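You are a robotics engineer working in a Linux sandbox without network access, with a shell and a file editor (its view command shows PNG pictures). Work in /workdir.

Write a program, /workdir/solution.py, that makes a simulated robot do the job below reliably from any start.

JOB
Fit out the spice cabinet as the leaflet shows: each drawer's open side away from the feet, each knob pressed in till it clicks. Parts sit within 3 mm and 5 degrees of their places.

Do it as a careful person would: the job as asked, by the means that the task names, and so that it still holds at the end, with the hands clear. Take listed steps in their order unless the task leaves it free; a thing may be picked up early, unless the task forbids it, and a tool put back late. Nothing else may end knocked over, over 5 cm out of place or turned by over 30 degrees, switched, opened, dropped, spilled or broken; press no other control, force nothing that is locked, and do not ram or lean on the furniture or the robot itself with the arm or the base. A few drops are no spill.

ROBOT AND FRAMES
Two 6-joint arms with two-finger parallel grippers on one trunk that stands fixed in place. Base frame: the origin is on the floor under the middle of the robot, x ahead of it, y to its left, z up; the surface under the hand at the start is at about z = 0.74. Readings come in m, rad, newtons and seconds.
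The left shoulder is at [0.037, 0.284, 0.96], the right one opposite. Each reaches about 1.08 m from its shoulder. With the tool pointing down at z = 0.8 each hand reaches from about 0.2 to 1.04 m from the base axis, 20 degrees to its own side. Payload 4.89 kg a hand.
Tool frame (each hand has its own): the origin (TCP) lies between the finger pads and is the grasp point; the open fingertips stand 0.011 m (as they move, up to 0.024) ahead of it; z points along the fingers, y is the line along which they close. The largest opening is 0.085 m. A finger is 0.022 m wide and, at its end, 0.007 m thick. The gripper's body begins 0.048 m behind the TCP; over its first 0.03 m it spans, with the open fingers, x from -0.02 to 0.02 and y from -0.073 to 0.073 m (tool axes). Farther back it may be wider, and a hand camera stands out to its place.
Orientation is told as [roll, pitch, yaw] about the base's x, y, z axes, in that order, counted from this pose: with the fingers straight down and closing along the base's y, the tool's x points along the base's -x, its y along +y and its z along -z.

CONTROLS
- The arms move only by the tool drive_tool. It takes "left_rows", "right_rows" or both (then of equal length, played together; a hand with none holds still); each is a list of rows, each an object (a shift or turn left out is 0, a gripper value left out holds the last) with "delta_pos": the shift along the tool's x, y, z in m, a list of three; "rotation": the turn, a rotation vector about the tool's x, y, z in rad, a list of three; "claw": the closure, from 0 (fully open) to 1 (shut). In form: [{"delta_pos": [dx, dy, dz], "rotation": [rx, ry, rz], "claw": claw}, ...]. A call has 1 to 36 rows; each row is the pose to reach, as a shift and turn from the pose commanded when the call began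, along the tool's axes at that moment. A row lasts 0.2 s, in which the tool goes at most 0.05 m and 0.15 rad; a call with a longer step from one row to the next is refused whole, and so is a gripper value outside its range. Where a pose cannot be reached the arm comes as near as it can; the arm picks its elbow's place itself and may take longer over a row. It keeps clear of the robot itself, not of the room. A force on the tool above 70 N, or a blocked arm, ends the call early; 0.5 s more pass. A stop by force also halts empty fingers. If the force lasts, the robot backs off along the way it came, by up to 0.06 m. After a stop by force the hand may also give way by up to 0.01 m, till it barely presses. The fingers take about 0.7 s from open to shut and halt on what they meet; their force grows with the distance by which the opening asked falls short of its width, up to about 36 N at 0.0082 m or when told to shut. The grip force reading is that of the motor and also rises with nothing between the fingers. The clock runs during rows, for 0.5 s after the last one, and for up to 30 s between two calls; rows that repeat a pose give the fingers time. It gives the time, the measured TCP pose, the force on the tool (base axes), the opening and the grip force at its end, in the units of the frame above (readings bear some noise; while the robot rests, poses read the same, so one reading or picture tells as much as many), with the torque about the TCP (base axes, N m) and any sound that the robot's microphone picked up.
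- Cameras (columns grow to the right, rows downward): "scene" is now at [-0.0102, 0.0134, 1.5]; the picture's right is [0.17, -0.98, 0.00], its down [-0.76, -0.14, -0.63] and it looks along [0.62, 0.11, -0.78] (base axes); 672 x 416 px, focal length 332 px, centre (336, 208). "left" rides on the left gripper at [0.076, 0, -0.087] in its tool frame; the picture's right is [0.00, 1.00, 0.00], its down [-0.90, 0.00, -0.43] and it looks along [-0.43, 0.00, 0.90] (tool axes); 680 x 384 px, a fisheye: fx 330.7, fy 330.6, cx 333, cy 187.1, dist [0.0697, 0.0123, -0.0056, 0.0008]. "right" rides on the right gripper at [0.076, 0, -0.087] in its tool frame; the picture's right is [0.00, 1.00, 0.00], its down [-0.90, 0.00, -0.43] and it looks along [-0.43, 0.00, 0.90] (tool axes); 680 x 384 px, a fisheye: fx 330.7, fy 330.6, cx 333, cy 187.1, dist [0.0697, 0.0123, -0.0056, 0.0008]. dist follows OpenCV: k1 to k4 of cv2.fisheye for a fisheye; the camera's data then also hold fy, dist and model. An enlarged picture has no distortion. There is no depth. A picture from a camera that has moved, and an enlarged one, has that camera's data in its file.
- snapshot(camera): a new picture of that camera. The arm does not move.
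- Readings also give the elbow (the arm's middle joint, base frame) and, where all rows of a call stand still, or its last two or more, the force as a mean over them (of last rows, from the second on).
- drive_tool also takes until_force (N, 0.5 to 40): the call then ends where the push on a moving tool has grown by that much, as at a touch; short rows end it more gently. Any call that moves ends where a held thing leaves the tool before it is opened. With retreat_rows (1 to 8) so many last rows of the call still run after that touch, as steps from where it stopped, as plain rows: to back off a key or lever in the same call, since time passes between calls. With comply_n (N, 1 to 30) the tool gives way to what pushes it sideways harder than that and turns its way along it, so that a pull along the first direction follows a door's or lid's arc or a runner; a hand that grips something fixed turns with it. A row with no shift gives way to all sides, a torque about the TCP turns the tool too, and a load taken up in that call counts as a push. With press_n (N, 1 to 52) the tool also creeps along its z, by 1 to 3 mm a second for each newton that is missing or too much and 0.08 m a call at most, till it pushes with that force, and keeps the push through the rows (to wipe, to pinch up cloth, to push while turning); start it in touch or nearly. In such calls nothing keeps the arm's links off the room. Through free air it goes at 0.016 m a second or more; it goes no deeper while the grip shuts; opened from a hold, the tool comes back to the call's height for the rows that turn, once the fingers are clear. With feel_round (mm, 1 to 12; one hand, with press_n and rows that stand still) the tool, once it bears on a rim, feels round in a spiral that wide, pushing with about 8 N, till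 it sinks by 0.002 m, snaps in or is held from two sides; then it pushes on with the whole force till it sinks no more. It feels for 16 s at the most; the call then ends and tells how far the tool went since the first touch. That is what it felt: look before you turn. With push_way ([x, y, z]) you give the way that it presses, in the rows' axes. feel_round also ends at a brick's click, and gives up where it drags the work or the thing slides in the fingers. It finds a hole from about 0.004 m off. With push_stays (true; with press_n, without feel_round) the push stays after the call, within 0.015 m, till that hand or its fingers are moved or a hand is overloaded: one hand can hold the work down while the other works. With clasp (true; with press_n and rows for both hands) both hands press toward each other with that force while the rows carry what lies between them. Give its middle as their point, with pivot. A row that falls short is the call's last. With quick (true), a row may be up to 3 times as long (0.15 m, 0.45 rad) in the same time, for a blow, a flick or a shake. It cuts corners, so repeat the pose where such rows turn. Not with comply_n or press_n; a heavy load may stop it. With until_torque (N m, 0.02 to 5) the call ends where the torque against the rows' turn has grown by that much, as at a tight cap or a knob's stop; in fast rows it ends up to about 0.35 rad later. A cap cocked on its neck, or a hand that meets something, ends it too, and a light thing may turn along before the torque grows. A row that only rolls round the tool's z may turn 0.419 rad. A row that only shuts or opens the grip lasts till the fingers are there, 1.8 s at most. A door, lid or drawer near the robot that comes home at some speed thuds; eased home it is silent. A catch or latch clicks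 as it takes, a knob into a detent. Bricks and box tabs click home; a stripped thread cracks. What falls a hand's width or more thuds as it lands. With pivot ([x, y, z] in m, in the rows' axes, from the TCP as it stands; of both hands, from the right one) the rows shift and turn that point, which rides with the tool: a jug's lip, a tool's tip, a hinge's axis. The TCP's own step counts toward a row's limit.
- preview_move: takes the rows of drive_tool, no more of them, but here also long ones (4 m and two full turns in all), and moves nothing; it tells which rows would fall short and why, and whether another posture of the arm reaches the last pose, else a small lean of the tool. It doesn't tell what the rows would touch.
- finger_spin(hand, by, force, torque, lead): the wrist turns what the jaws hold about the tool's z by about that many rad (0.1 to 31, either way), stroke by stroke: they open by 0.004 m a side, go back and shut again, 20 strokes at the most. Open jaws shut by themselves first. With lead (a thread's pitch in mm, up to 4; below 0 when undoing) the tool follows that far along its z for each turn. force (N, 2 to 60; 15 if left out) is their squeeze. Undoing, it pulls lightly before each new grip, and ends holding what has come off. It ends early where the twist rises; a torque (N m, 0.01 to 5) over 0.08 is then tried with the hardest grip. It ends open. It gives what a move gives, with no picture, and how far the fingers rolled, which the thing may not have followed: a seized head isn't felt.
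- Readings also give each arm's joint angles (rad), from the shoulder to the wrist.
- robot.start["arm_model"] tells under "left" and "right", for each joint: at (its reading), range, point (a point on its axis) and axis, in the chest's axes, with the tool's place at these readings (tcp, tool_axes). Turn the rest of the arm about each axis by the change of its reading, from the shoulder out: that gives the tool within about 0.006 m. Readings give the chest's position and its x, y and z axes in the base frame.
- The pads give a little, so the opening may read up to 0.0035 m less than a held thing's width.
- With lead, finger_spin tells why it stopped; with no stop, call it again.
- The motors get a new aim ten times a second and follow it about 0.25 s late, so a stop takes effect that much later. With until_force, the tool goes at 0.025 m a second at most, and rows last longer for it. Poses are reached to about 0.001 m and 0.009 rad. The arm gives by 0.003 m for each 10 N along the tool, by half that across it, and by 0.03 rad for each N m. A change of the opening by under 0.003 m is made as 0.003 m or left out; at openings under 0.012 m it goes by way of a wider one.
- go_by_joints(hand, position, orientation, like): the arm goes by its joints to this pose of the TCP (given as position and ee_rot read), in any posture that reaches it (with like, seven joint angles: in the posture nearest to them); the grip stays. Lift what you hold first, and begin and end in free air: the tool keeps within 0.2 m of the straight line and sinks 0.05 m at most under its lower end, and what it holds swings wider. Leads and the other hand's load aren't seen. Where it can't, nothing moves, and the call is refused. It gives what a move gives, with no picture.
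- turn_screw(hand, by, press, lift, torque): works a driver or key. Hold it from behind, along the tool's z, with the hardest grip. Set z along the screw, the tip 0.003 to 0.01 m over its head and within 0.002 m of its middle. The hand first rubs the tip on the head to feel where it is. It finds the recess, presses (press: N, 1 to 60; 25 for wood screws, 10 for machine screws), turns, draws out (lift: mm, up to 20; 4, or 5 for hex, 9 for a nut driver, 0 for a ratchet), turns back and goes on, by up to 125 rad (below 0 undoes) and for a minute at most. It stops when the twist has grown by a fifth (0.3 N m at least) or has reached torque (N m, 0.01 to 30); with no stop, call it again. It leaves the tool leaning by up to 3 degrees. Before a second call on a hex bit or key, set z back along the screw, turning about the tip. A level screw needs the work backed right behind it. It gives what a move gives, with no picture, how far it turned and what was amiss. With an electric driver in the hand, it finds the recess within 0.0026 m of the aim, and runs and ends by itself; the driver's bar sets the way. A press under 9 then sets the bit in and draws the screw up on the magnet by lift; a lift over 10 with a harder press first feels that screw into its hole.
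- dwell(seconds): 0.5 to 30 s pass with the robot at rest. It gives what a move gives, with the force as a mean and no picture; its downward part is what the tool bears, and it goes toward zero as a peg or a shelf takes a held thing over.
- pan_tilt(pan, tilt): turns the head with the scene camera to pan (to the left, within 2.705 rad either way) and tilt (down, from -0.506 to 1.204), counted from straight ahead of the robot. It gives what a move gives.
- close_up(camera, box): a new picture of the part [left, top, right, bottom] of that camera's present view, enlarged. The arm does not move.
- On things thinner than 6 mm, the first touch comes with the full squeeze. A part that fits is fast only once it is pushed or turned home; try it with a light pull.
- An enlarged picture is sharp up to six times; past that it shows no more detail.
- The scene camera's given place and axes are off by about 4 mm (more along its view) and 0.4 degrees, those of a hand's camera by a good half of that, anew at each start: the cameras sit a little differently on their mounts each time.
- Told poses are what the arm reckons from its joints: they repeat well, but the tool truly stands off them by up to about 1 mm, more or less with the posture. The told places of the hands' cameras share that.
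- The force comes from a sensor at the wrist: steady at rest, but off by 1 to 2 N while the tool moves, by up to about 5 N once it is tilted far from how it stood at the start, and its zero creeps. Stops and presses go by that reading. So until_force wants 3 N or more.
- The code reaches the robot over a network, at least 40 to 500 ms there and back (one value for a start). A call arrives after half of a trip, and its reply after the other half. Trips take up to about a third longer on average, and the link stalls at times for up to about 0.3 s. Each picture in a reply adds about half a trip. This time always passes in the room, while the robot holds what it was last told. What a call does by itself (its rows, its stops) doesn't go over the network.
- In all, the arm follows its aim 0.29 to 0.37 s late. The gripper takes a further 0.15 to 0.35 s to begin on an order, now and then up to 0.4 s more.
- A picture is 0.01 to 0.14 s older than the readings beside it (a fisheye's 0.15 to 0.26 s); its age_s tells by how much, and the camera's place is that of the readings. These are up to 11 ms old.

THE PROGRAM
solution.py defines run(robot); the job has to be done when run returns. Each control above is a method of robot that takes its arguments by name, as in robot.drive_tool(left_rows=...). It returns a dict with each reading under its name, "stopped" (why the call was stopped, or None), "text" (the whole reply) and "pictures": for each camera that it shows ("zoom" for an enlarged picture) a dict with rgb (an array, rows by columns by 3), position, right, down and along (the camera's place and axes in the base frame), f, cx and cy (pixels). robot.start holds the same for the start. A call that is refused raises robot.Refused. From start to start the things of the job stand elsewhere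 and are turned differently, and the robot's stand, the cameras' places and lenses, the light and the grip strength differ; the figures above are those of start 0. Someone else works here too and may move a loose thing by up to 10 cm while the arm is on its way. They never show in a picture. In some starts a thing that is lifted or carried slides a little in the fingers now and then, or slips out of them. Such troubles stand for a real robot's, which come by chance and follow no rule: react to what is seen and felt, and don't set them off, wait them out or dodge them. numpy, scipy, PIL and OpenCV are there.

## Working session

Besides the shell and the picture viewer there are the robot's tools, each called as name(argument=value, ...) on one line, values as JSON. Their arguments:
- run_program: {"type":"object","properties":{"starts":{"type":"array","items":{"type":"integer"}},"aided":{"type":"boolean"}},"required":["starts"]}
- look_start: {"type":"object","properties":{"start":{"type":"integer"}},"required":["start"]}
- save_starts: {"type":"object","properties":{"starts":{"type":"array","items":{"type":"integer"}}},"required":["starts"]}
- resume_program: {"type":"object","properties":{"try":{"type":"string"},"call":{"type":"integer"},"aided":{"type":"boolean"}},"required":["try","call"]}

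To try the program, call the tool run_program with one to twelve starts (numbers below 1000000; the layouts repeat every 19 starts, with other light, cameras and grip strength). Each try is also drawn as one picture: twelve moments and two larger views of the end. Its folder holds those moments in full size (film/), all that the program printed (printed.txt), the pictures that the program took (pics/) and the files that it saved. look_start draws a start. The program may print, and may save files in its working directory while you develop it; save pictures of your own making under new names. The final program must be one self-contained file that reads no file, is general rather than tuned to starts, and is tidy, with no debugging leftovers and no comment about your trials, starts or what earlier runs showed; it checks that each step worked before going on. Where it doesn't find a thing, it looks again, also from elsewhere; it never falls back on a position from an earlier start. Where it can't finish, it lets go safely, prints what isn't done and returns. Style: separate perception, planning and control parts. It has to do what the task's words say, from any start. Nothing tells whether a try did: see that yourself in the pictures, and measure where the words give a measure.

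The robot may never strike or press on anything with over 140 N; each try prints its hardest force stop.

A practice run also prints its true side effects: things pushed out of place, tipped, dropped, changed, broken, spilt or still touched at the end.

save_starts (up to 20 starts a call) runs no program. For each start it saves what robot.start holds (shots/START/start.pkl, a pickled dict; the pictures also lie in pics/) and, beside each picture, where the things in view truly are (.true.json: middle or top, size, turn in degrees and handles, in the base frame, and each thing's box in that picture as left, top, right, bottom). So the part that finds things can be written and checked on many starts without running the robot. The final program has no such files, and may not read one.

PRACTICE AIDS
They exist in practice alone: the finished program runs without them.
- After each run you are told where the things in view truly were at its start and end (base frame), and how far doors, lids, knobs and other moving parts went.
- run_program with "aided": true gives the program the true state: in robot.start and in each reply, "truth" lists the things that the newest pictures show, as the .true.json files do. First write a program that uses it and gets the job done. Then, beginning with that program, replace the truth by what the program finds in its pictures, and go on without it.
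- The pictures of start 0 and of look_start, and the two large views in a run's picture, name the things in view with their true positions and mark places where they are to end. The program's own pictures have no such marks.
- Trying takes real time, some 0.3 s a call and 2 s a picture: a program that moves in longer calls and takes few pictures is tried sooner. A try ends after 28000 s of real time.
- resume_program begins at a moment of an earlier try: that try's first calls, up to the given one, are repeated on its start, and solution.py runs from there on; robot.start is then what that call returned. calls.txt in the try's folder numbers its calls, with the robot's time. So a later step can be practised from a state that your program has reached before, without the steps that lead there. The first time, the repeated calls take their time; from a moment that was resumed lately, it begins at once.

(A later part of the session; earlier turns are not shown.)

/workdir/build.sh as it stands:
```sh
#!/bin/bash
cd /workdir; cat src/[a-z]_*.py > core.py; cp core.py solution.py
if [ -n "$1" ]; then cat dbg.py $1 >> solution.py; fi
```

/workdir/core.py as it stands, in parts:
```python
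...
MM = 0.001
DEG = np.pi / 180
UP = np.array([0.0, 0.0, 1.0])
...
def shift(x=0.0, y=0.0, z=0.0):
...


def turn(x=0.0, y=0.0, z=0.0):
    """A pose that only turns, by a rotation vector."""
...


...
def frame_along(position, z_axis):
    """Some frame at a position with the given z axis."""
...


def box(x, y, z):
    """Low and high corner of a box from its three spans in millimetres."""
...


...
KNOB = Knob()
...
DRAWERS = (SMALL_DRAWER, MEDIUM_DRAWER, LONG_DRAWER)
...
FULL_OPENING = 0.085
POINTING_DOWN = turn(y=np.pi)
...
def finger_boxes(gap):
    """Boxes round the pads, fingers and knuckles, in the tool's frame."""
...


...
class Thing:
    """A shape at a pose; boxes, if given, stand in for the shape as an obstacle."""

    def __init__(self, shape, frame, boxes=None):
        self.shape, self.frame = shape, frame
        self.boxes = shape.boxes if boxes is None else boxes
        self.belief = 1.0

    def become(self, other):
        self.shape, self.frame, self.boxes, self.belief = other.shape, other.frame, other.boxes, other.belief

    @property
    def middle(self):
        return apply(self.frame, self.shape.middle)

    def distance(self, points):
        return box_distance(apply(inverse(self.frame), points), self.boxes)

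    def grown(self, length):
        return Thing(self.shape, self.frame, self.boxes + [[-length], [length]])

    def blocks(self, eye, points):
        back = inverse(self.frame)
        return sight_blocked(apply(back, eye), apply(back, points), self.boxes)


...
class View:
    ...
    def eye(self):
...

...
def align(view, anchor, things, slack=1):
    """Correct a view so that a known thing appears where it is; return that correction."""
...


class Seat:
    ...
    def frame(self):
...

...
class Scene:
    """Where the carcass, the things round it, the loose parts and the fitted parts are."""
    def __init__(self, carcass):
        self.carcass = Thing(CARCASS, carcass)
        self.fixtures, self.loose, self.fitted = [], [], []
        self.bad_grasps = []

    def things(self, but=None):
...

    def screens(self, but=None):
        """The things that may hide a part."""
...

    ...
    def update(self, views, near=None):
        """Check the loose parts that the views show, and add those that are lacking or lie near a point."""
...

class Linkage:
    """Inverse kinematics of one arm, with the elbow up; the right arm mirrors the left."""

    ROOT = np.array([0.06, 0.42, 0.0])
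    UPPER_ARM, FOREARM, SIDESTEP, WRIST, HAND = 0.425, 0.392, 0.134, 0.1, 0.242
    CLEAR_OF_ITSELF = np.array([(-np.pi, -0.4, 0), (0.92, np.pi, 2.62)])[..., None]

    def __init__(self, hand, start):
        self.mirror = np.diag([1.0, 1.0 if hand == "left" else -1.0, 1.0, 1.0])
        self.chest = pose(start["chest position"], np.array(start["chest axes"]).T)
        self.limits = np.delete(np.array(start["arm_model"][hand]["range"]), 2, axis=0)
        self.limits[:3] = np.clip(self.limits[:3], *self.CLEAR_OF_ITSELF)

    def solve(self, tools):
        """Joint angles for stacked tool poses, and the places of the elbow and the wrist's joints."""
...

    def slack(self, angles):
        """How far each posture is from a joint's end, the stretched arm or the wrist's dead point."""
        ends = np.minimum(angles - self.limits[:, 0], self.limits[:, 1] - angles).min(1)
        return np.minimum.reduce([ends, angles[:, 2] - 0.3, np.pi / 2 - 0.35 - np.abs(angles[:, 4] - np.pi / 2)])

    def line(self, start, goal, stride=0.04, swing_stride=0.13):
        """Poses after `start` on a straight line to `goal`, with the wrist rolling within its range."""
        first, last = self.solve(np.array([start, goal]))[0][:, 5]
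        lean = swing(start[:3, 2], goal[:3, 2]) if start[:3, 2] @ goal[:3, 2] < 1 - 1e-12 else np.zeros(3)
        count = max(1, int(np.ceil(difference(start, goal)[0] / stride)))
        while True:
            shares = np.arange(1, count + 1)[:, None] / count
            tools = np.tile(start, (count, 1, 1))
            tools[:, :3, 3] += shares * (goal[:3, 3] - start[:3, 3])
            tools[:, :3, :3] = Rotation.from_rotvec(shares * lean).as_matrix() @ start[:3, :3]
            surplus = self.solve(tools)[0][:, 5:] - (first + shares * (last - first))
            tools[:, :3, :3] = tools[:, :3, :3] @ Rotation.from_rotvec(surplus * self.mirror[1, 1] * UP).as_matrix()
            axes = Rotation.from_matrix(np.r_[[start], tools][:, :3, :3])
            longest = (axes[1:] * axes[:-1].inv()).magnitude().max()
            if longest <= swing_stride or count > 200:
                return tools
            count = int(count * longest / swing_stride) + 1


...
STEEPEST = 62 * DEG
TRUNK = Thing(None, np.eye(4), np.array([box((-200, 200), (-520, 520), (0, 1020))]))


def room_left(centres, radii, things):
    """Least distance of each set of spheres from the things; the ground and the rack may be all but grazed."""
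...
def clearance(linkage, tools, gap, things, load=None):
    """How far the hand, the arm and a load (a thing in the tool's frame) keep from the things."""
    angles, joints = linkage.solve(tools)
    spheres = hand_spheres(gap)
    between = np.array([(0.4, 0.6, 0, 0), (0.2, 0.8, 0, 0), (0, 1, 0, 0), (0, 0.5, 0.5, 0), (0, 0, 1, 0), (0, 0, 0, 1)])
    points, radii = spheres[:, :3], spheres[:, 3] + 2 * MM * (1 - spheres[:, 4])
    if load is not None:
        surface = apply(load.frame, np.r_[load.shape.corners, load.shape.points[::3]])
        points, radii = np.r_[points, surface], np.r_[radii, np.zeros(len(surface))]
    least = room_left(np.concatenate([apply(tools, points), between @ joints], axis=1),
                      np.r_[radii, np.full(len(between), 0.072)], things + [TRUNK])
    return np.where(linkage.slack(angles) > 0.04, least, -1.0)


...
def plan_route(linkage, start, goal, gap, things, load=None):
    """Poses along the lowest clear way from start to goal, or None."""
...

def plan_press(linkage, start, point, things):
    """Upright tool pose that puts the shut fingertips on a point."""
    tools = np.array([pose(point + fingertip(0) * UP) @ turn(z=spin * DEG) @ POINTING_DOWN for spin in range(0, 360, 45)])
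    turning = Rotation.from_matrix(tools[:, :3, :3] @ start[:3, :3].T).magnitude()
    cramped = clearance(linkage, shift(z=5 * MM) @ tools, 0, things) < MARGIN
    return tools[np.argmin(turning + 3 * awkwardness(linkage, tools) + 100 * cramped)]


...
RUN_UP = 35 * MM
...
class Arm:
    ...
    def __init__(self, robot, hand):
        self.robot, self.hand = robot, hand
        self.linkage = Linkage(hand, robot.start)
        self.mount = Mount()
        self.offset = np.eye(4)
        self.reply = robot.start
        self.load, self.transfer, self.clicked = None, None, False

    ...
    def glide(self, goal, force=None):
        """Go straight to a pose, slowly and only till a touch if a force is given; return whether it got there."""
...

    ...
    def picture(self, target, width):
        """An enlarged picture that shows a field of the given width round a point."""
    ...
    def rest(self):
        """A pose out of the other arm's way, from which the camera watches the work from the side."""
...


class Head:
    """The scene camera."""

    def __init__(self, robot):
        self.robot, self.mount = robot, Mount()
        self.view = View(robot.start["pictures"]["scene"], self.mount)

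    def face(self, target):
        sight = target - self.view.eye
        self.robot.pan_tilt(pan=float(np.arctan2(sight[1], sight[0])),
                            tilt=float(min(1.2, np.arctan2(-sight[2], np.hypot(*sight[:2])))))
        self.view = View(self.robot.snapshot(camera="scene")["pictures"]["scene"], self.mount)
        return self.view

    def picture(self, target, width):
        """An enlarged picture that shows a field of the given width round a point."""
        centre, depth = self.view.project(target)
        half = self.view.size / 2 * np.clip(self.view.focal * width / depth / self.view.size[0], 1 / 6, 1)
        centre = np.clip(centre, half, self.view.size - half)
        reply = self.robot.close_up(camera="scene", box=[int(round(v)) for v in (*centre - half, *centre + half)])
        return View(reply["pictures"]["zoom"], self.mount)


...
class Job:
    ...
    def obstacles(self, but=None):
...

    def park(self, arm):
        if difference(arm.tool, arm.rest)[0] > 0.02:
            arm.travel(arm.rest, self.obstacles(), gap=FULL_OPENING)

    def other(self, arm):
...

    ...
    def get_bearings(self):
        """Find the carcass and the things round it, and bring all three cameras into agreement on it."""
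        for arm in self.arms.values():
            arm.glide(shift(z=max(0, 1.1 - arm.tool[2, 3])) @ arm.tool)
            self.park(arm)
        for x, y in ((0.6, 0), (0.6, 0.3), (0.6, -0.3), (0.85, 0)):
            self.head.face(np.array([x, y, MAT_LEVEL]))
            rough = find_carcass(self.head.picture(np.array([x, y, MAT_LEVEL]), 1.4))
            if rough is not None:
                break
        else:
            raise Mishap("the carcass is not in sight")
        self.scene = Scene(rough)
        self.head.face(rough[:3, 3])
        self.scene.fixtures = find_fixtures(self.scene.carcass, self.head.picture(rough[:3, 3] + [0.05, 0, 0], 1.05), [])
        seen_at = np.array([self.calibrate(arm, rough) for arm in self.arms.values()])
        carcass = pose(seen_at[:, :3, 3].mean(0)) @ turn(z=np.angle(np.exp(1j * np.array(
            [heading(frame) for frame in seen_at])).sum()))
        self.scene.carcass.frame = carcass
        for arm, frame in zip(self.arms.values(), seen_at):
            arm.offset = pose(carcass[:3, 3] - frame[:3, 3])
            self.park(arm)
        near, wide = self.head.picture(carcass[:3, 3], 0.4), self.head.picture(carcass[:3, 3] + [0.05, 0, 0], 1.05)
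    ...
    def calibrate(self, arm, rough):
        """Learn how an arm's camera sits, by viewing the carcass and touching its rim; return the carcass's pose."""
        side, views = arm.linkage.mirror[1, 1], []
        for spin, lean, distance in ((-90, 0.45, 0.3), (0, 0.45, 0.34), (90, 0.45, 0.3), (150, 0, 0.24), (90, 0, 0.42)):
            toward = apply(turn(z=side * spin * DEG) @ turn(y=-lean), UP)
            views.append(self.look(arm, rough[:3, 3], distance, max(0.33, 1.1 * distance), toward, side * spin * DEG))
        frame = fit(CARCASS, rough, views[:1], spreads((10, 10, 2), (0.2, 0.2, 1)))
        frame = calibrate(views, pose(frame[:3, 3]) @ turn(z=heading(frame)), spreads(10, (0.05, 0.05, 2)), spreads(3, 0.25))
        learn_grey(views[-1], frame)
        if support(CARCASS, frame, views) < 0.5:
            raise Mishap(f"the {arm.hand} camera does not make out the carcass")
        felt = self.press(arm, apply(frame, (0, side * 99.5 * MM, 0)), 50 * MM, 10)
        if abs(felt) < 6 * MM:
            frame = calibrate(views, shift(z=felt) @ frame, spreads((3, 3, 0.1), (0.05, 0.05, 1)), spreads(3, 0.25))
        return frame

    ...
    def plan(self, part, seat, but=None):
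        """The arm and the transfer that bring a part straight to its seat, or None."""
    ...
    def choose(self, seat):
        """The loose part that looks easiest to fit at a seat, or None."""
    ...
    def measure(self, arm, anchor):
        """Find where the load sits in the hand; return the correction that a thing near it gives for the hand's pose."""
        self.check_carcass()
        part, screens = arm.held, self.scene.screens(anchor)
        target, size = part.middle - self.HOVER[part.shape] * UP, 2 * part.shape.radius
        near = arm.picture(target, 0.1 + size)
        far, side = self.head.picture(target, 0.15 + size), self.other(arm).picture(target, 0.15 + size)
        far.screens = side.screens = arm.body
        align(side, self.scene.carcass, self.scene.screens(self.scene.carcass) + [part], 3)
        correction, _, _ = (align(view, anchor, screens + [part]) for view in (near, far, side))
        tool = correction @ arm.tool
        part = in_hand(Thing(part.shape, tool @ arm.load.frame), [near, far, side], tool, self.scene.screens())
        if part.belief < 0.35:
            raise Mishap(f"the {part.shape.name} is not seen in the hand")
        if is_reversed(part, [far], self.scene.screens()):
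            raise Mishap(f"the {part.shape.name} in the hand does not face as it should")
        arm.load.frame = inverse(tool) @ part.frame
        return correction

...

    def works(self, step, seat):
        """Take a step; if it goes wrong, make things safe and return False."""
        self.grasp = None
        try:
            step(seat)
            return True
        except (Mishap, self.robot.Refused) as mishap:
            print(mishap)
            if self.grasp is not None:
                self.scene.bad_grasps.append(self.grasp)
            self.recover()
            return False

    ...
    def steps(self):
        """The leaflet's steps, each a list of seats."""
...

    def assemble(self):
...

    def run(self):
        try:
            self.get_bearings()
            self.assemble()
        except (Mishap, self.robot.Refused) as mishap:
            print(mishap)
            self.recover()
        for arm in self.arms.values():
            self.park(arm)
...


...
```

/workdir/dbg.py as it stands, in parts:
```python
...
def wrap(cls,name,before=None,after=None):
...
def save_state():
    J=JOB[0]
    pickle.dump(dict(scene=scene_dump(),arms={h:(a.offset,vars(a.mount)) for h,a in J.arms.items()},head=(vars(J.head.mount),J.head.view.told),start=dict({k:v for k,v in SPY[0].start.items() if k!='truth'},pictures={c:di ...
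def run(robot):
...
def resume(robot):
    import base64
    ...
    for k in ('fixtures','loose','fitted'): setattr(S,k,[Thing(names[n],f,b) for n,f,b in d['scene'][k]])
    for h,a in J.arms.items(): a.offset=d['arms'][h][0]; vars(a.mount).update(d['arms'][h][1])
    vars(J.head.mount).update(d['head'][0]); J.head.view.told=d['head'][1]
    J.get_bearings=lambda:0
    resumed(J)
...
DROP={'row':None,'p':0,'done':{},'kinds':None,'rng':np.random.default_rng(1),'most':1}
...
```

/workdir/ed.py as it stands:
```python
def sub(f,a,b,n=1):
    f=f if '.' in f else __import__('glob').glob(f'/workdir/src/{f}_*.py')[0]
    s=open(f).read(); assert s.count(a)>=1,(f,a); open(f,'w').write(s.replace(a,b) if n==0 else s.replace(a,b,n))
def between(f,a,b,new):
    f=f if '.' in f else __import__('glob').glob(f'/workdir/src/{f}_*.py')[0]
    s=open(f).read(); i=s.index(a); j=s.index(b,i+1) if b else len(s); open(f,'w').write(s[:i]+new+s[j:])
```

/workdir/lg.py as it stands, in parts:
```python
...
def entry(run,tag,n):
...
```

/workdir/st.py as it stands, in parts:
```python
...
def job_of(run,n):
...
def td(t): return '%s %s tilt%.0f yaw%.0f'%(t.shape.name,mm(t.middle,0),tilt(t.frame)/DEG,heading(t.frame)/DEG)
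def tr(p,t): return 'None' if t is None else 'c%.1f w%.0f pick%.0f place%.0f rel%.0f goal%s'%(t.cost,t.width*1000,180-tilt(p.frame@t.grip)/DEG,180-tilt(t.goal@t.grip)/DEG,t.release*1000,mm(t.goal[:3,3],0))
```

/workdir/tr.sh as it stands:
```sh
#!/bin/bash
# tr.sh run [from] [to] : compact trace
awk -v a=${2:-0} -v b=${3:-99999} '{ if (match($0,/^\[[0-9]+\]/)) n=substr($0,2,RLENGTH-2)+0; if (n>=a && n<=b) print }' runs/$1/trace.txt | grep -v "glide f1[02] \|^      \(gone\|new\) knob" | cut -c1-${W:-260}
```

View /workdir/tmp/v.png

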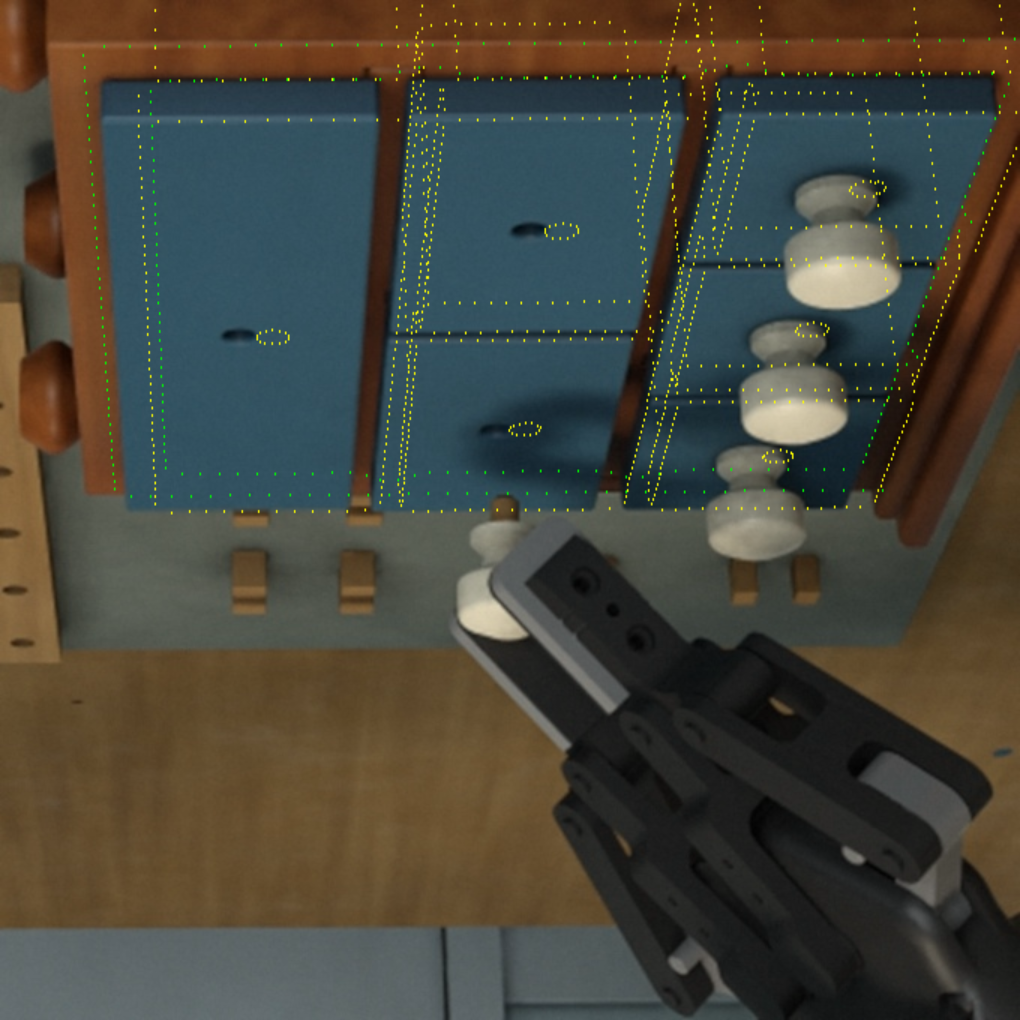

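```bash
cd /workdir; sed -n 175,345p src/f_planning.py; W=200 ./tr.sh 020_start13 675 705 | grep -v align | cut -c1-200
```

```text
        grips = [Grips(shape, 21, [((0, 0, KNOB.GRIP_HEIGHT / MM), axis, cost) for axis in axes], beyond, offsets)
                 for beyond, offsets, cost in ((5.5, (-4.5, 0, 4.5), 0), (5.5, (-7, 7), 2), (2.5, (-7, -4, 0, 4, 7), 3.5))]
        section = np.array([(0, side * radius, height) for radius, height in KNOB.PROFILE / MM for side in (-1, 1)])
        for (beyond, cost), slant in itertools.product(((5.5, 4), (2.5, 6)), (90, 25, 40, 55, 70)):
            axis = np.cos(slant * DEG) * y + np.sin(slant * DEG) * z
            reach = section @ axis
            middle = (section[reach.argmin()] + section[reach.argmax()]) / 2 * (1, slant < 90, 1)
            pinches = [(middle * mirror, axis * mirror, cost) for mirror in (1, (1, -1, 1))]
            grips.append(Grips(shape, np.ptp(reach), pinches, beyond, (-6, -3, 0, 3, 6)))
        return grips
    if shape in SHELVES:
        return [Grips(shape, 10, [((0, along, high), x, abs(along) / 15 + 2 * (abs(high) > 17))
                                  for along in (0, -25, 25, -50, 50, -75, 75) for high in (-17, 17, -27, 27)], 14),
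                Grips(shape, 70, [((0, along, 0), z, 3 + abs(along) / 50) for along in (0, -40, 40, -75, 75)], 4, through=x)]
    if shape is PARTITION:
        return [Grips(shape, 6, [((0, 0, -20), y, 0), ((0, 0, 20), y, 0), ((-12, 0, 0), y, 2), ((12, 0, 0), y, 2)], 12),
                Grips(shape, 51.2, [((0, 0, high), x, 3) for high in (-24, 0, 24)], 2.3, through=y),
                Grips(shape, 70, [((along, 0, 0), z, 4) for along in (-15, 0, 15)], 2.3, through=y)]
    half = shape.boxes[1][1, 1] / MM
    ends = (0, 12 - half, half - 12)
    grips = [Grips(shape, 50.8, [((0, along, -4.5), x, 0.05 * abs(along)) for along in ends], 8.5),
             Grips(shape, 50.8, [((0, along, -4.5), x, 4 + 0.05 * abs(along)) for along in ends], 3),
             Grips(shape, 44.8, [((0, along, -74.5), x, 2 + 0.05 * abs(along)) for along in ends], 10),
             Grips(shape, 77, [((10, along, -38.5), z, 5) for along in ends], 10)]
    if shape is SMALL_DRAWER:
        grips += [Grips(shape, 2 * half + 3.6, [((ahead, 0, -4.5), y, 0.3 + 0.04 * abs(ahead)) for ahead in (0, -13, 13)], 8.5),
                  Grips(shape, 2 * half, [((0, 0, -38), y, 2)], 8)]
    return grips


GRIPS = {shape: grips_for(shape) for shape in KIT}

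# Turns that leave a part looking the same, and the heights over its seat at which it may be let go.
LIKENESSES = {shape: [np.eye(4)] for shape in DRAWERS}
LIKENESSES.update({shape: [np.eye(4), turn(x=np.pi)] for shape in SHELVES})
LIKENESSES[PARTITION] = [np.eye(4), turn(x=np.pi), turn(y=np.pi), turn(z=np.pi)]
LIKENESSES[KNOB] = [turn(z=spin * DEG) for spin in range(0, 360, 15)]
RELEASES = {shape: np.array((0, 1.5, 3) if shape is KNOB else (0, 8, 17, 23, 30, 37, 44)) * MM for shape in KIT}


class Transfer:
    """How to bring a part to a goal: the tool's pose in the part's frame, and the height of the release."""

    def __init__(self, cost, grips, grip, goal, release):
        self.cost, self.grip, self.goal, self.release = cost, grip, goal, release
        self.width, self.opening = grips.width, grips.opening


def posture_costs(linkage, tools):
    """Cost of working at each pose; infinite where the arm can't, or the hand would lie too flat."""
    lean = np.arccos(np.clip(-tools[:, 2, 2], -1, 1))
    usable = lean < STEEPEST
    costs = np.full(len(tools), np.inf)
    if usable.any():
        costs[usable] = (lean[usable] / 0.8) ** 2 + awkwardness(linkage, tools[usable])
    return costs


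def crowding_costs(linkage, tools, grips, things):
    """Cost of the room round the hand as it comes in, grips and leaves at each pose."""
    costs = np.full(len(tools), np.inf)
    room = np.full(len(tools), FAR)
    for back, gap in ((0, grips.opening), (0, grips.width), (0.5 * RUN_UP, grips.opening), (RUN_UP, grips.opening)):
        clear = room > MARGIN
        if clear.any():
            room[clear] = np.minimum(room[clear], clearance(linkage, tools[clear] @ shift(z=-back), gap, things))
    clear = room > MARGIN
    costs[clear] = 0.3 * np.maximum(0, 5 - room[clear] / MM)
    return costs


def repeat_costs(tools, bad_grasps):
    """Cost of gripping at each pose much as at one that went wrong before."""
    costs = np.zeros(len(tools))
    for grasp in bad_grasps:
        apart = np.linalg.norm(tools[:, :3, 3] - grasp[:3, 3], axis=1) / 0.02
        likeness = np.minimum(tools[:, :3, 2] @ grasp[:3, 2], np.abs(tools[:, :3, 1] @ grasp[:3, 1]))
        costs += 0.7 * np.exp(-apart ** 2 - 10 * (1 - likeness))
    return costs ** 2


def plan_transfer(linkage, part, goals, releases, things, bad_grasps, held=None):
    """The easiest way to take a part and set it at one of the goals, or None; `held` keeps a transfer's grip."""
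    best = None
    for grips in GRIPS[part.shape] if held is None else [held]:
        if best is not None and grips.costs.min(initial=np.inf) > best.cost:
            continue
        frames, costs = (grips.frames, grips.costs) if held is None else (held.grip[None], np.zeros(1))
        if held is None:
            costs = costs + posture_costs(linkage, part.frame @ frames) + repeat_costs(part.frame @ frames, bad_grasps)
            frames, costs = frames[np.isfinite(costs)], costs[np.isfinite(costs)]
        tools = np.array(goals)[None] @ frames[:, None]
        setting = posture_costs(linkage, tools.reshape(-1, 4, 4)).reshape(tools.shape[:2])
        hopeful = np.flatnonzero(costs + setting.min(1) < (np.inf if best is None else best.cost))
        if held is None and len(hopeful):
            costs[hopeful] += crowding_costs(linkage, part.frame @ frames[hopeful], grips, things)
        totals = (costs[:, None] + setting).ravel()
        order = np.argsort(totals)[:min(np.isfinite(totals).sum(), 600)]
        for batch in np.array_split(order, 1 + len(order) // 60):
            for release in releases:
                batch = batch[totals[batch] + 50 * release < (np.inf if best is None else best.cost)]
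                if len(batch):
                    full = totals[batch] + 50 * release + crowding_costs(
                        linkage, shift(z=release) @ tools.reshape(-1, 4, 4)[batch], grips, things)
                    if full.min() < (np.inf if best is None else best.cost):
                        grip, goal = divmod(batch[full.argmin()], len(goals))
                        best = Transfer(full.min(), grips, frames[grip], goals[goal], release)
    return best


def plan_fitting(linkage, part, seat, things, bad_grasps):
    """The easiest way to bring a part straight to its seat, or None."""
    goals = [seat @ likeness for likeness in LIKENESSES[part.shape]]
    return plan_transfer(linkage, part, goals, RELEASES[part.shape], things, bad_grasps)


def free_spots(part, scene, count):
    """Points on the mat with room for a part, and for a leaning hand over it, not far from where the part is."""
    grid = np.array([(x, y, 0) for x in np.arange(-0.14, 0.141, 0.02) for y in np.arange(-0.38, 0.381, 0.02)])
    mats = [thing for thing in scene.fixtures if thing.shape is MAT]
    points = apply(mats[0].frame if mats else scene.carcass.frame @ shift(z=-CARCASS_DEPTH), grid)
    others = scene.screens(part)
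    tall = [thing for thing in others if apply(thing.frame, thing.shape.corners)[:, 2].max() > MAT_LEVEL + 0.04]
    below = np.min([thing.distance(points + 0.01 * UP) for thing in others]
                   + [(np.abs(MAT.corners[0, :2]) - np.abs(grid[:, :2])).min(1) + 0.01], axis=0)
    above = np.min([thing.distance(points + 0.05 * UP) for thing in tall], axis=0)
    merits = (1.5 * np.minimum(below, part.shape.radius + 0.04) + 0.7 * np.minimum(above, 0.15)
              - 0.1 * np.linalg.norm(points - part.middle, axis=1) - 0.3 * np.maximum(0, 0.5 - points[:, 0]))
    spots = []
    for index in np.argsort(-merits):
        if len(spots) < count and all(np.linalg.norm(points[index] - spot) > 0.1 for spot in spots):
            spots.append(points[index])
    return spots


def plan_drag(linkage, part, scene):
    """Two poses between which the shut fingertips, laid on a part, draw it toward more room; or None."""
    points, weights = near_side(part, part.middle + UP)
    others, best, best_room = scene.screens(part), None, -np.inf
    for point in points[RANDOM.choice(len(points), 200, p=weights)]:
        start = (pose(point) @ turn(*RANDOM.uniform(-0.3, 0.3, 2)) @ turn(z=RANDOM.uniform(-np.pi, np.pi))
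                 @ POINTING_DOWN @ shift(z=-fingertip(0)))
        step = apply(turn(z=RANDOM.uniform(-np.pi, np.pi)), (0.04, 0, 0))
        way = np.array([start @ shift(z=-RUN_UP), start, pose(step / 2) @ start, pose(step) @ start])
        room = np.min([other.distance(points + step) for other in others], axis=0).clip(max=0.05)
        room = room.mean() + room.min() - max(0, scene.carcass.frame[0, 3] - 0.1 - (part.middle + step)[0])
        if room > best_room and clearance(linkage, way, 0, scene.things(part)).min() > MARGIN:
            best, best_room = (start, way[-1]), room
    return best


def plan_staging(linkage, part, scene, useful, held=None):
    """A way to put a part down on the mat so that it passes the test `useful`, or None."""
    shape, things = part.shape, scene.things(part)
    for spot, rest in itertools.product(free_spots(part, scene, 5), RESTS[shape]):
        goals = []
        for spin, likeness in itertools.product(range(0, 360, 45), LIKENESSES[shape][:1 if shape is KNOB else 4]):
            frame = pose(spot) @ turn(z=spin * DEG) @ rest @ likeness @ pose(-shape.middle)
            frame = rested(shape, frame[None], spot[2], spot[2])[0]
            if room_left(apply(frame[None], shape.points) + 3 * MM * UP, 0, scene.screens(part))[0] > 8 * MM:
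                goals.append(frame)
        while goals:
            transfer = plan_transfer(linkage, part, goals, np.array([0, 2 * MM]), things, scene.bad_grasps, held)
            if transfer is None:
                break
            if useful(Thing(shape, transfer.goal)):
                return transfer
            goals = [goal for goal in goals if not same_pose(shape, goal, transfer.goal, MM)]
    return None
[681]    in_hand [1.2,0.7,-2.5][1.7,-0.4,3.0] knob [583.0,99.0,866.0] tilt3.5 b0.88 ~peg knob e[-0.5,0.5,-0.5] tilt1 dyaw81.4 ['0.88', '0.00', '0.77']
[686]    in_hand [0.3,-0.0,-0.5][-0.5,1.1,-0.8] knob [584.0,98.0,864.0] tilt1.5 b0.82 ~peg knob e[-0.7,0.2,-0.2] tilt4 dyaw80.9 ['0.75', '0.00', '0.93']
[694]    feel True 7 ..-1>-0.1,0.1,-0.2 ..-1>-0.2,0.1,-0.0 ..-1>-0.0,0.2,-0.0 ..-1>0.2,0.1,-0.0 ..-1>0.2,0.1,1.4
[697] MISHAP in press the left arm has no clear way
[705]    inspect knob [585.0,99.0,841.0] tilt0.0 b0.99 ~peg knob e[-1.1,0.0,-1.4] tilt0 dyaw80.6 [-0.0,-0.1,-0.0][0.0,-0.0,0.0]
```

```bash
cd /workdir; export OMP_NUM_THREADS=1; cat st.py; W=200 ./tr.sh 020_start13 655 680 | grep -v align | cut -c1-200; ls runs/020_start13/state6*; cat > t7.py <<'E'
from st import *
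import glob
n=max(int(f.split('state')[1][:-4]) for f in glob.glob('runs/020_start13/state*.pkl') if int(f.split('state')[1][:-4])<686)
J=job_of('020_start13',n); a=J.arms['left']
V,T,S,e=entry('020_start13','in_hand',686)
start=shift(z=-0.016)@e['tool']@shift(z=-RUN_UP)
J.scene=S; top=np.array([0.585,0.099,0.856])
tool=plan_press(a.linkage,start,top,J.obstacles())
th=J.obstacles()+[Thing(KNOB,shift(0.585,0.099,0.834+0.012))]
goal=shift(z=0.022)@tool
print(np.round(a.linkage.solve(np.array([start,goal]))[0],2),a.linkage.slack(a.linkage.solve(np.array([start,goal]))[0]),clearance(a.linkage,np.array([start,goal]),0.028,th))
print(plan_route(a.linkage,start,goal,0.028,th) is not None)
d=a.linkage.line(start,shift(z=0.05)@start,0.01); print(a.linkage.slack(a.linkage.solve(d)[0]),clearance(a.linkage,d,0.028,th))
E
python3 t7.py
```

```text
from lg import *
class FakeRobot:
    Refused=RuntimeError
def job_of(run,n):
    d=pickle.load(open(f'runs/{run}/state{n}.pkl','rb'))
    st=dict(d['start']); st['pictures']={c:dict(p,rgb=np.zeros(p['rgb'],np.uint8)) for c,p in st['pictures'].items()}
    r=FakeRobot(); r.start=st; J=Job(r); J.unseen=[]; J.scene=scene_of(d['scene'])
    for h,a in J.arms.items(): a.offset=d['arms'][h][0]
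    return J
def td(t): return '%s %s tilt%.0f yaw%.0f'%(t.shape.name,mm(t.middle,0),tilt(t.frame)/DEG,heading(t.frame)/DEG)
def tr(p,t): return 'None' if t is None else 'c%.1f w%.0f pick%.0f place%.0f rel%.0f goal%s'%(t.cost,t.width*1000,180-tilt(p.frame@t.grip)/DEG,180-tilt(t.goal@t.grip)/DEG,t.release*1000,mm(t.goal[:3,3],0))
[658]    taken gap20.7 refit [0.1,0.2,-0.3][0.8,0.5,-0.2] off [-0.8,0.0,-0.1][0.0,-0.1,0.0]
[660]    in_hand [-0.0,-0.7,0.3][-0.1,-0.2,0.4] knob [501.0,358.0,785.0] tilt93.4 b0.91 ~peg knob e[-0.2,-0.6,-1.5] tilt94 dyaw162.6 ['0.91']
[662]    glide f4 left [0.6,0.5,0.8] F [0.3 1.  0.6]
[664]    put down knob [500.0,360.0,758.0] tilt92.6 b1.00
[664] ATTEMPT knob [584.9,99.1,855.2] cpu145
[668]  update 1s
[668]  refine True knob [499.0,359.0,760.0] tilt93.6 b0.92 ~peg knob e[0.1,-0.6,-0.3] tilt93 dyaw158.7
[668]  take left c8.6 w21 pick36(cam-0.5) place60 rel3.0
[671]    glide f8 left [-0.3,0.2,0.2] F [ 0.5 -0.6  1.1]
[674]    taken gap20.7 refit [1.8,-1.7,-1.6][0.0,0.0,0.1] off [-0.3,0.0,0.4][-0.0,-0.2,-0.0]
runs/020_start13/state609.pkl
runs/020_start13/state63.pkl
runs/020_start13/state646.pkl
runs/020_start13/state664.pkl
[[ 0.67  0.67  2.16  3.66  2.33 -2.51]
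 [ 0.33  0.41  1.72  2.13  1.57 -2.03]] [0.25018767 0.59084518] [0.00444921 0.01      ]
True
[0.25018767 0.25018767 0.25018767 0.25018767 0.25018767 0.25018767] [0.00444921 0.00444921 0.00444921 0.00444921 0.00444921 0.00444921]
```

```bash
cd /workdir; export OMP_NUM_THREADS=1; grep -l Traceback runs/*/trace.txt; python3 - <<'E'
from ed import *
sub('e','''        self.limits[:3] = np.clip(self.limits[:3], *self.CLEAR_OF_ITSELF)
''','''        self.limits[:3] = np.clip(self.limits[:3], *self.CLEAR_OF_ITSELF)
        self.side, self.bounds = self.mirror[1, 1], [TRUNK]
''')
sub('e','''class Linkage:''','''TRUNK = Thing(None, np.eye(4), np.array([box((-200, 200), (-520, 520), (0, 1020))]))


class Linkage:''')
sub('e','surplus * self.mirror[1, 1] * UP','surplus * self.side * UP')
sub('e','''    def slack(self, angles):''','''    def body(self, tool, gap):
        """The hand and the arm's links, as things."""
        joints = self.solve(tool[None])[1][0]
        links = [Thing(None, frame_along(start, end - start),
                       np.array([box((-55, 55), (-55, 55), (-50, 50 + np.linalg.norm(end - start) / MM))]))
                 for start, end in zip(joints, joints[1:])]
        return links + [Thing(None, tool, np.r_[finger_boxes(gap), [box((-62, 100), (-45, 45), (-300, -78))]])]

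    def slack(self, angles):''')
sub('f','''TRUNK = Thing(None, np.eye(4), np.array([box((-200, 200), (-520, 520), (0, 1020))]))
''','''

def surroundings(carcass):
    """What lies beyond the table's ends and its back, and high over the back, where walls and shelves may be."""
    wide, tall = (-1500, 1500), (-800, 1200)
    return [Thing(None, carcass, np.array([corners])) for corners in (
        box(wide, (780, 1500), tall), box(wide, (-1500, -780), tall),
        box((570, 1500), wide, tall), box((400, 1500), wide, (450, 1200)))]
''')
sub('f','things + [TRUNK]','things + linkage.bounds')
sub('f','''def plan_press(''','''def plan_rest(linkage, middle, aside):
    """Tool pose to the arm's own side of the work's middle, from which the camera watches the work."""
    return (shift(0.47, middle + aside * linkage.side, 1.12) @ turn(z=-linkage.side * np.pi / 2) @ turn(y=-35 * DEG)
            @ POINTING_DOWN)


def plan_press(''')
between('g','''    @property
    def body(self):''','''class Head''','''    def watch(self, target, width):
        """A picture from the resting pose, which has a correction of its own."""
        view = self.picture(target, width)
        view.correction = self.rest_correction @ view.correction
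        return view

    @property
    def body(self):
        return self.linkage.body(self.tool, self.gap)


''')
sub('g','''        self.offset = np.eye(4)
''','''        self.offset = np.eye(4)
        self.rest, self.rest_correction = plan_rest(self.linkage, 0, 0.42), np.eye(4)
''')
sub('h','''        self.scene = Scene(rough)
''','''        self.scene = Scene(rough)
        self.set_bounds(rough)
''')
sub('h','''        for arm in self.arms.values():
            arm.glide(shift(z=max(0, 1.1''','''        for arm in self.arms.values():
            arm.offset = np.eye(4)
            arm.glide(shift(z=max(0, 1.1''')
sub('h','''    def park(self, arm):''','''    def set_bounds(self, carcass):
        """Give each arm its resting pose, and keep it off the other one's and over the table."""
        for arm in self.arms.values():
            arm.rest = plan_rest(arm.linkage, carcass[1, 3], 0.52)
            self.other(arm).linkage.bounds = [TRUNK] + surroundings(carcass) + arm.linkage.body(arm.rest, FULL_OPENING)

    def park(self, arm):''')
sub('h','''            self.park(arm)
        near, wide =''','''            self.park(arm)
            arm.rest_correction = align(arm.picture(carcass[:3, 3], 0.36), self.scene.carcass, [], 3)
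        near, wide =''')
sub('h','side, views = arm.linkage.mirror[1, 1], []','side, views = arm.linkage.side, []')
sub('h','self.other(arm).picture(target, 0.15 + size)','self.other(arm).watch(target, 0.15 + size)')
sub('h','''        align(side, self.scene.carcass, self.scene.screens(self.scene.carcass) + [part], 3)
''','')
sub('h','''    def works(self, step, seat):''','''    def works(self, step, *arguments):''')
sub('h','''            step(seat)
''','''            step(*arguments)
''')
between('h','''    def run(self):''','''        fitted = [''','''    def run(self):
        if any(self.works(self.get_bearings) for _ in range(3)):
            self.assemble()
        for arm in self.arms.values():
            self.works(self.park, arm)
''')
sub('dbg.py',"arms={h:(a.offset,vars(a.mount))","arms={h:(a.offset,vars(a.mount),a.rest,a.rest_correction)")
sub('dbg.py',"vars(a.mount).update(d['arms'][h][1])","vars(a.mount).update(d['arms'][h][1]); a.rest_correction=d['arms'][h][3]")
sub('dbg.py',"    J.get_bearings=lambda:0","    J.set_bounds(S.carcass.frame)\n    for h,a in J.arms.items(): a.rest=d['arms'][h][2]\n    J.get_bearings=lambda:0")
sub('st.py',"    return J\n","    J.set_bounds(J.scene.carcass.frame)\n    return J\n")
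E
grep -n "mirror\[1" src/*.py; ./build.sh x0.py; cat > t8.py <<'E'
from st import *
for run,n in (('020_start13',63),('019_start4',59)):
    J=job_of(run,n)
    for h,a in J.arms.items():
        for dy in (-0.1,-0.05,0,0.1,0.15):
            c=J.scene.carcass.frame.copy(); c[1,3]=dy; J.set_bounds(c)
            print(h,dy,clearance(a.linkage,a.rest[None],0.085,[]),a.linkage.slack(a.linkage.solve(a.rest[None])[0]),np.round(a.linkage.solve(a.rest[None])[1][0,1],2), plan_route(a.linkage,plan_rest(a.linkage,0,0.42),a.rest,0.085,[]) is not None)
    break
J=job_of('020_start13',63)
for seats in list(itertools.islice(J.steps(),3)):
    t0=time.process_time(); p=J.choose(seats[0]); print(td(p),tr(p,J.plan(p,seats[0])[1]),time.process_time()-t0)
E
python3 t8.py
```

```text
runs/012_start1/trace.txt
runs/013_start1/trace.txt
runs/020_start16/trace.txt
src/e_kinematics.py:22:        self.side, self.bounds = self.mirror[1, 1], [TRUNK]
left -0.1 [-0.00254408] [0.2301785] [0.32 0.61 1.36] True
left -0.05 [0.01067471] [0.28029033] [0.31 0.65 1.36] True
left 0 [0.02242561] [0.34057675] [0.31 0.69 1.36] True
left 0.1 [0.04] [0.44727536] [0.31 0.77 1.37] True
left 0.15 [0.04] [0.39876027] [0.31 0.81 1.37] True
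right -0.1 [0.04] [0.44727536] [ 0.31 -0.77  1.37] True
right -0.05 [0.03167841] [0.40934215] [ 0.31 -0.73  1.37] True
right 0 [0.0213702] [0.34057675] [ 0.31 -0.69  1.36] True
right 0.1 [-0.00357747] [0.2301785] [ 0.32 -0.61  1.36] True
right 0.15 [-0.01812497] [0.19225231] [ 0.32 -0.58  1.35] True
one-groove shelf [574.0,-176.0,783.0] tilt0 yaw0 c0.3 w10 pick15 place15 rel0 goal[501.0,100.0,790.0] 0.10959119999999989
partition [496.0,-246.0,784.0] tilt0 yaw-179 c0.3 w6 pick15 place15 rel0 goal[529.0,99.0,790.0] 0.11321828000000012
small drawer [625.0,373.0,786.0] tilt0 yaw-1 c1.0 w60 pick0 place0 rel8 goal[585.0,35.0,834.0] 0.2847537
```

```bash
cd /workdir; export OMP_NUM_THREADS=1; sed -i 's/carcass\[1, 3\], 0.52)/carcass[1, 3], 0.49)/' src/h_job.py; sed -i 's/plan_rest(self.linkage, 0, 0.42)/plan_rest(self.linkage, 0, 0.4)/' src/g_control.py; ./build.sh x0.py; python3 t8.py | head -10; cat x6.py; W=200 ./tr.sh 020_start15 570 600 | grep -v align | cut -c1-200;  W=200 ./tr.sh 020_start13 365 410 | grep -v align | cut -c1-200
```

```text
left -0.1 [0.0188605] [0.20582418] [0.32 0.59 1.35] True
left -0.05 [0.03291609] [0.24887866] [0.31 0.63 1.36] True
left 0 [0.04] [0.30328767] [0.31 0.66 1.36] True
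left 0.1 [0.04] [0.43892603] [0.31 0.74 1.37] True
left 0.15 [0.04] [0.42693136] [0.31 0.78 1.37] True
right -0.1 [0.04] [0.43892603] [ 0.31 -0.74  1.37] True
right -0.05 [0.04] [0.36714641] [ 0.31 -0.7   1.36] True
right 0 [0.04] [0.30328767] [ 0.31 -0.66  1.36] True
right 0.1 [0.01783924] [0.20582418] [ 0.32 -0.59  1.35] True
right 0.15 [0.00263019] [0.17623205] [ 0.32 -0.55  1.35] True

DROP['p']=1
_steps=Job.steps
Job.steps=lambda s:itertools.islice(_steps(s),2)
wrap(Job,'get_bearings',after=lambda r,c,s:DROP.__setitem__('rng',np.random.default_rng(int(abs(s.scene.carcass.frame[1,3])*1e6))))
[570]    pressed -0.3
[572]    inspect long drawer [524.0,49.0,795.0] tilt0.0 b0.97 ~long spice d e[0.3,0.3,0.1] tilt0 dyaw0.0 [-0.1,-0.6,0.0][0.0,-0.0,0.1]
[572] ATTEMPT knob [636.2,-14.3,855.2] cpu86
[578]  update 2s 
[582]  update 1s
[582] MISHAP in attempt the knob is not where it was seen
[584]  LOOK_ROUND [401.0,-281.0,752.0]
[592]  update 1s
[592] ATTEMPT knob [635.9,-14.2,855.2] cpu92
[596]  update 8s
[596]  refine True knob [720.0,-227.0,760.0] tilt94.1 b0.87 ~peg knob e[0.7,0.7,0.1] tilt93 dyaw21.4
[596]  take right c2.8 w21 pick49(cam+0.8) place45 rel3.0
[366]  update 1s
[366]  refine True small drawer [624.0,468.0,788.0] tilt0.1 b0.98 ~small spice  e[-0.8,-0.3,0.8] tilt0 dyaw-0.6 [0.73, -0.02]
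[366]  take left c1.1 w51 pick0(cam+0.0) place0 rel17.0
[372]    taken gap50.4 refit [1.7,-0.7,-1.5][-0.2,-0.2,-0.1] off [-0.6,0.0,0.4][0.0,-0.1,0.0]
[373]    ! drive_tool stopped in row 1 (left hand): the held thing left the tool; the commanded pose is now the measured one [] t2.0 after lift-off ['[624.0,459.0,863.0]']
[373] MISHAP in insert the small drawer has slipped
[373]  UNLOAD
[376]  LOOK_ROUND [625.0,459.0,816.0]
[384]  update 6s 
      new small drawer [620.0,468.0,788.0] tilt0.2 b0.86 ~small spice  e[-0.8,-0.5,0.9] tilt0 dyaw179.5
[384] ATTEMPT small drawer [585.7,99.3,833.6] cpu111
[388]  update 1s
[388]  refine True small drawer [620.0,468.0,787.0] tilt0.2 b0.92 ~small spice  e[-0.6,0.4,0.2] tilt0 dyaw-1.2 [0.68, -0.0]
[388]  take left c1.4 w60 pick0(cam+0.0) place0 rel17.0
[391] MISHAP in take the small drawer is no longer where it was
[393]  LOOK_ROUND [620.0,468.0,787.0]
[401]  update 8s 
      gone small drawer [592.0,497.0,788.0] tilt0.3 b0.00 
      new small drawer [587.0,419.0,788.0] tilt0.3 b0.83 ~small spice  e[-0.9,-0.6,1.0] tilt0 dyaw-1.0
[401] ATTEMPT small drawer [585.7,99.3,833.6] cpu121
[405]  update 1s
[405]  refine True small drawer [587.0,419.0,787.0] tilt0.5 b0.95 ~small spice  e[-0.5,-0.6,-0.2] tilt0 dyaw-1.4 [0.73, 0.08]
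[405]  take left c1.4 w60 pick0(cam-0.0) place0 rel17.0
```

```bash
cd /workdir; cat > x8.py <<'E'

DROP['p']=0.5; DROP['kinds']=list(DRAWERS)+[KNOB]; DROP['knobs']=1
wrap(Job,'get_bearings',after=lambda r,c,s:DROP.__setitem__('rng',np.random.default_rng(int(abs(s.scene.carcass.frame[1,3])*1e6))))
E
./build.sh x8.py
```

```text
(no output)
```

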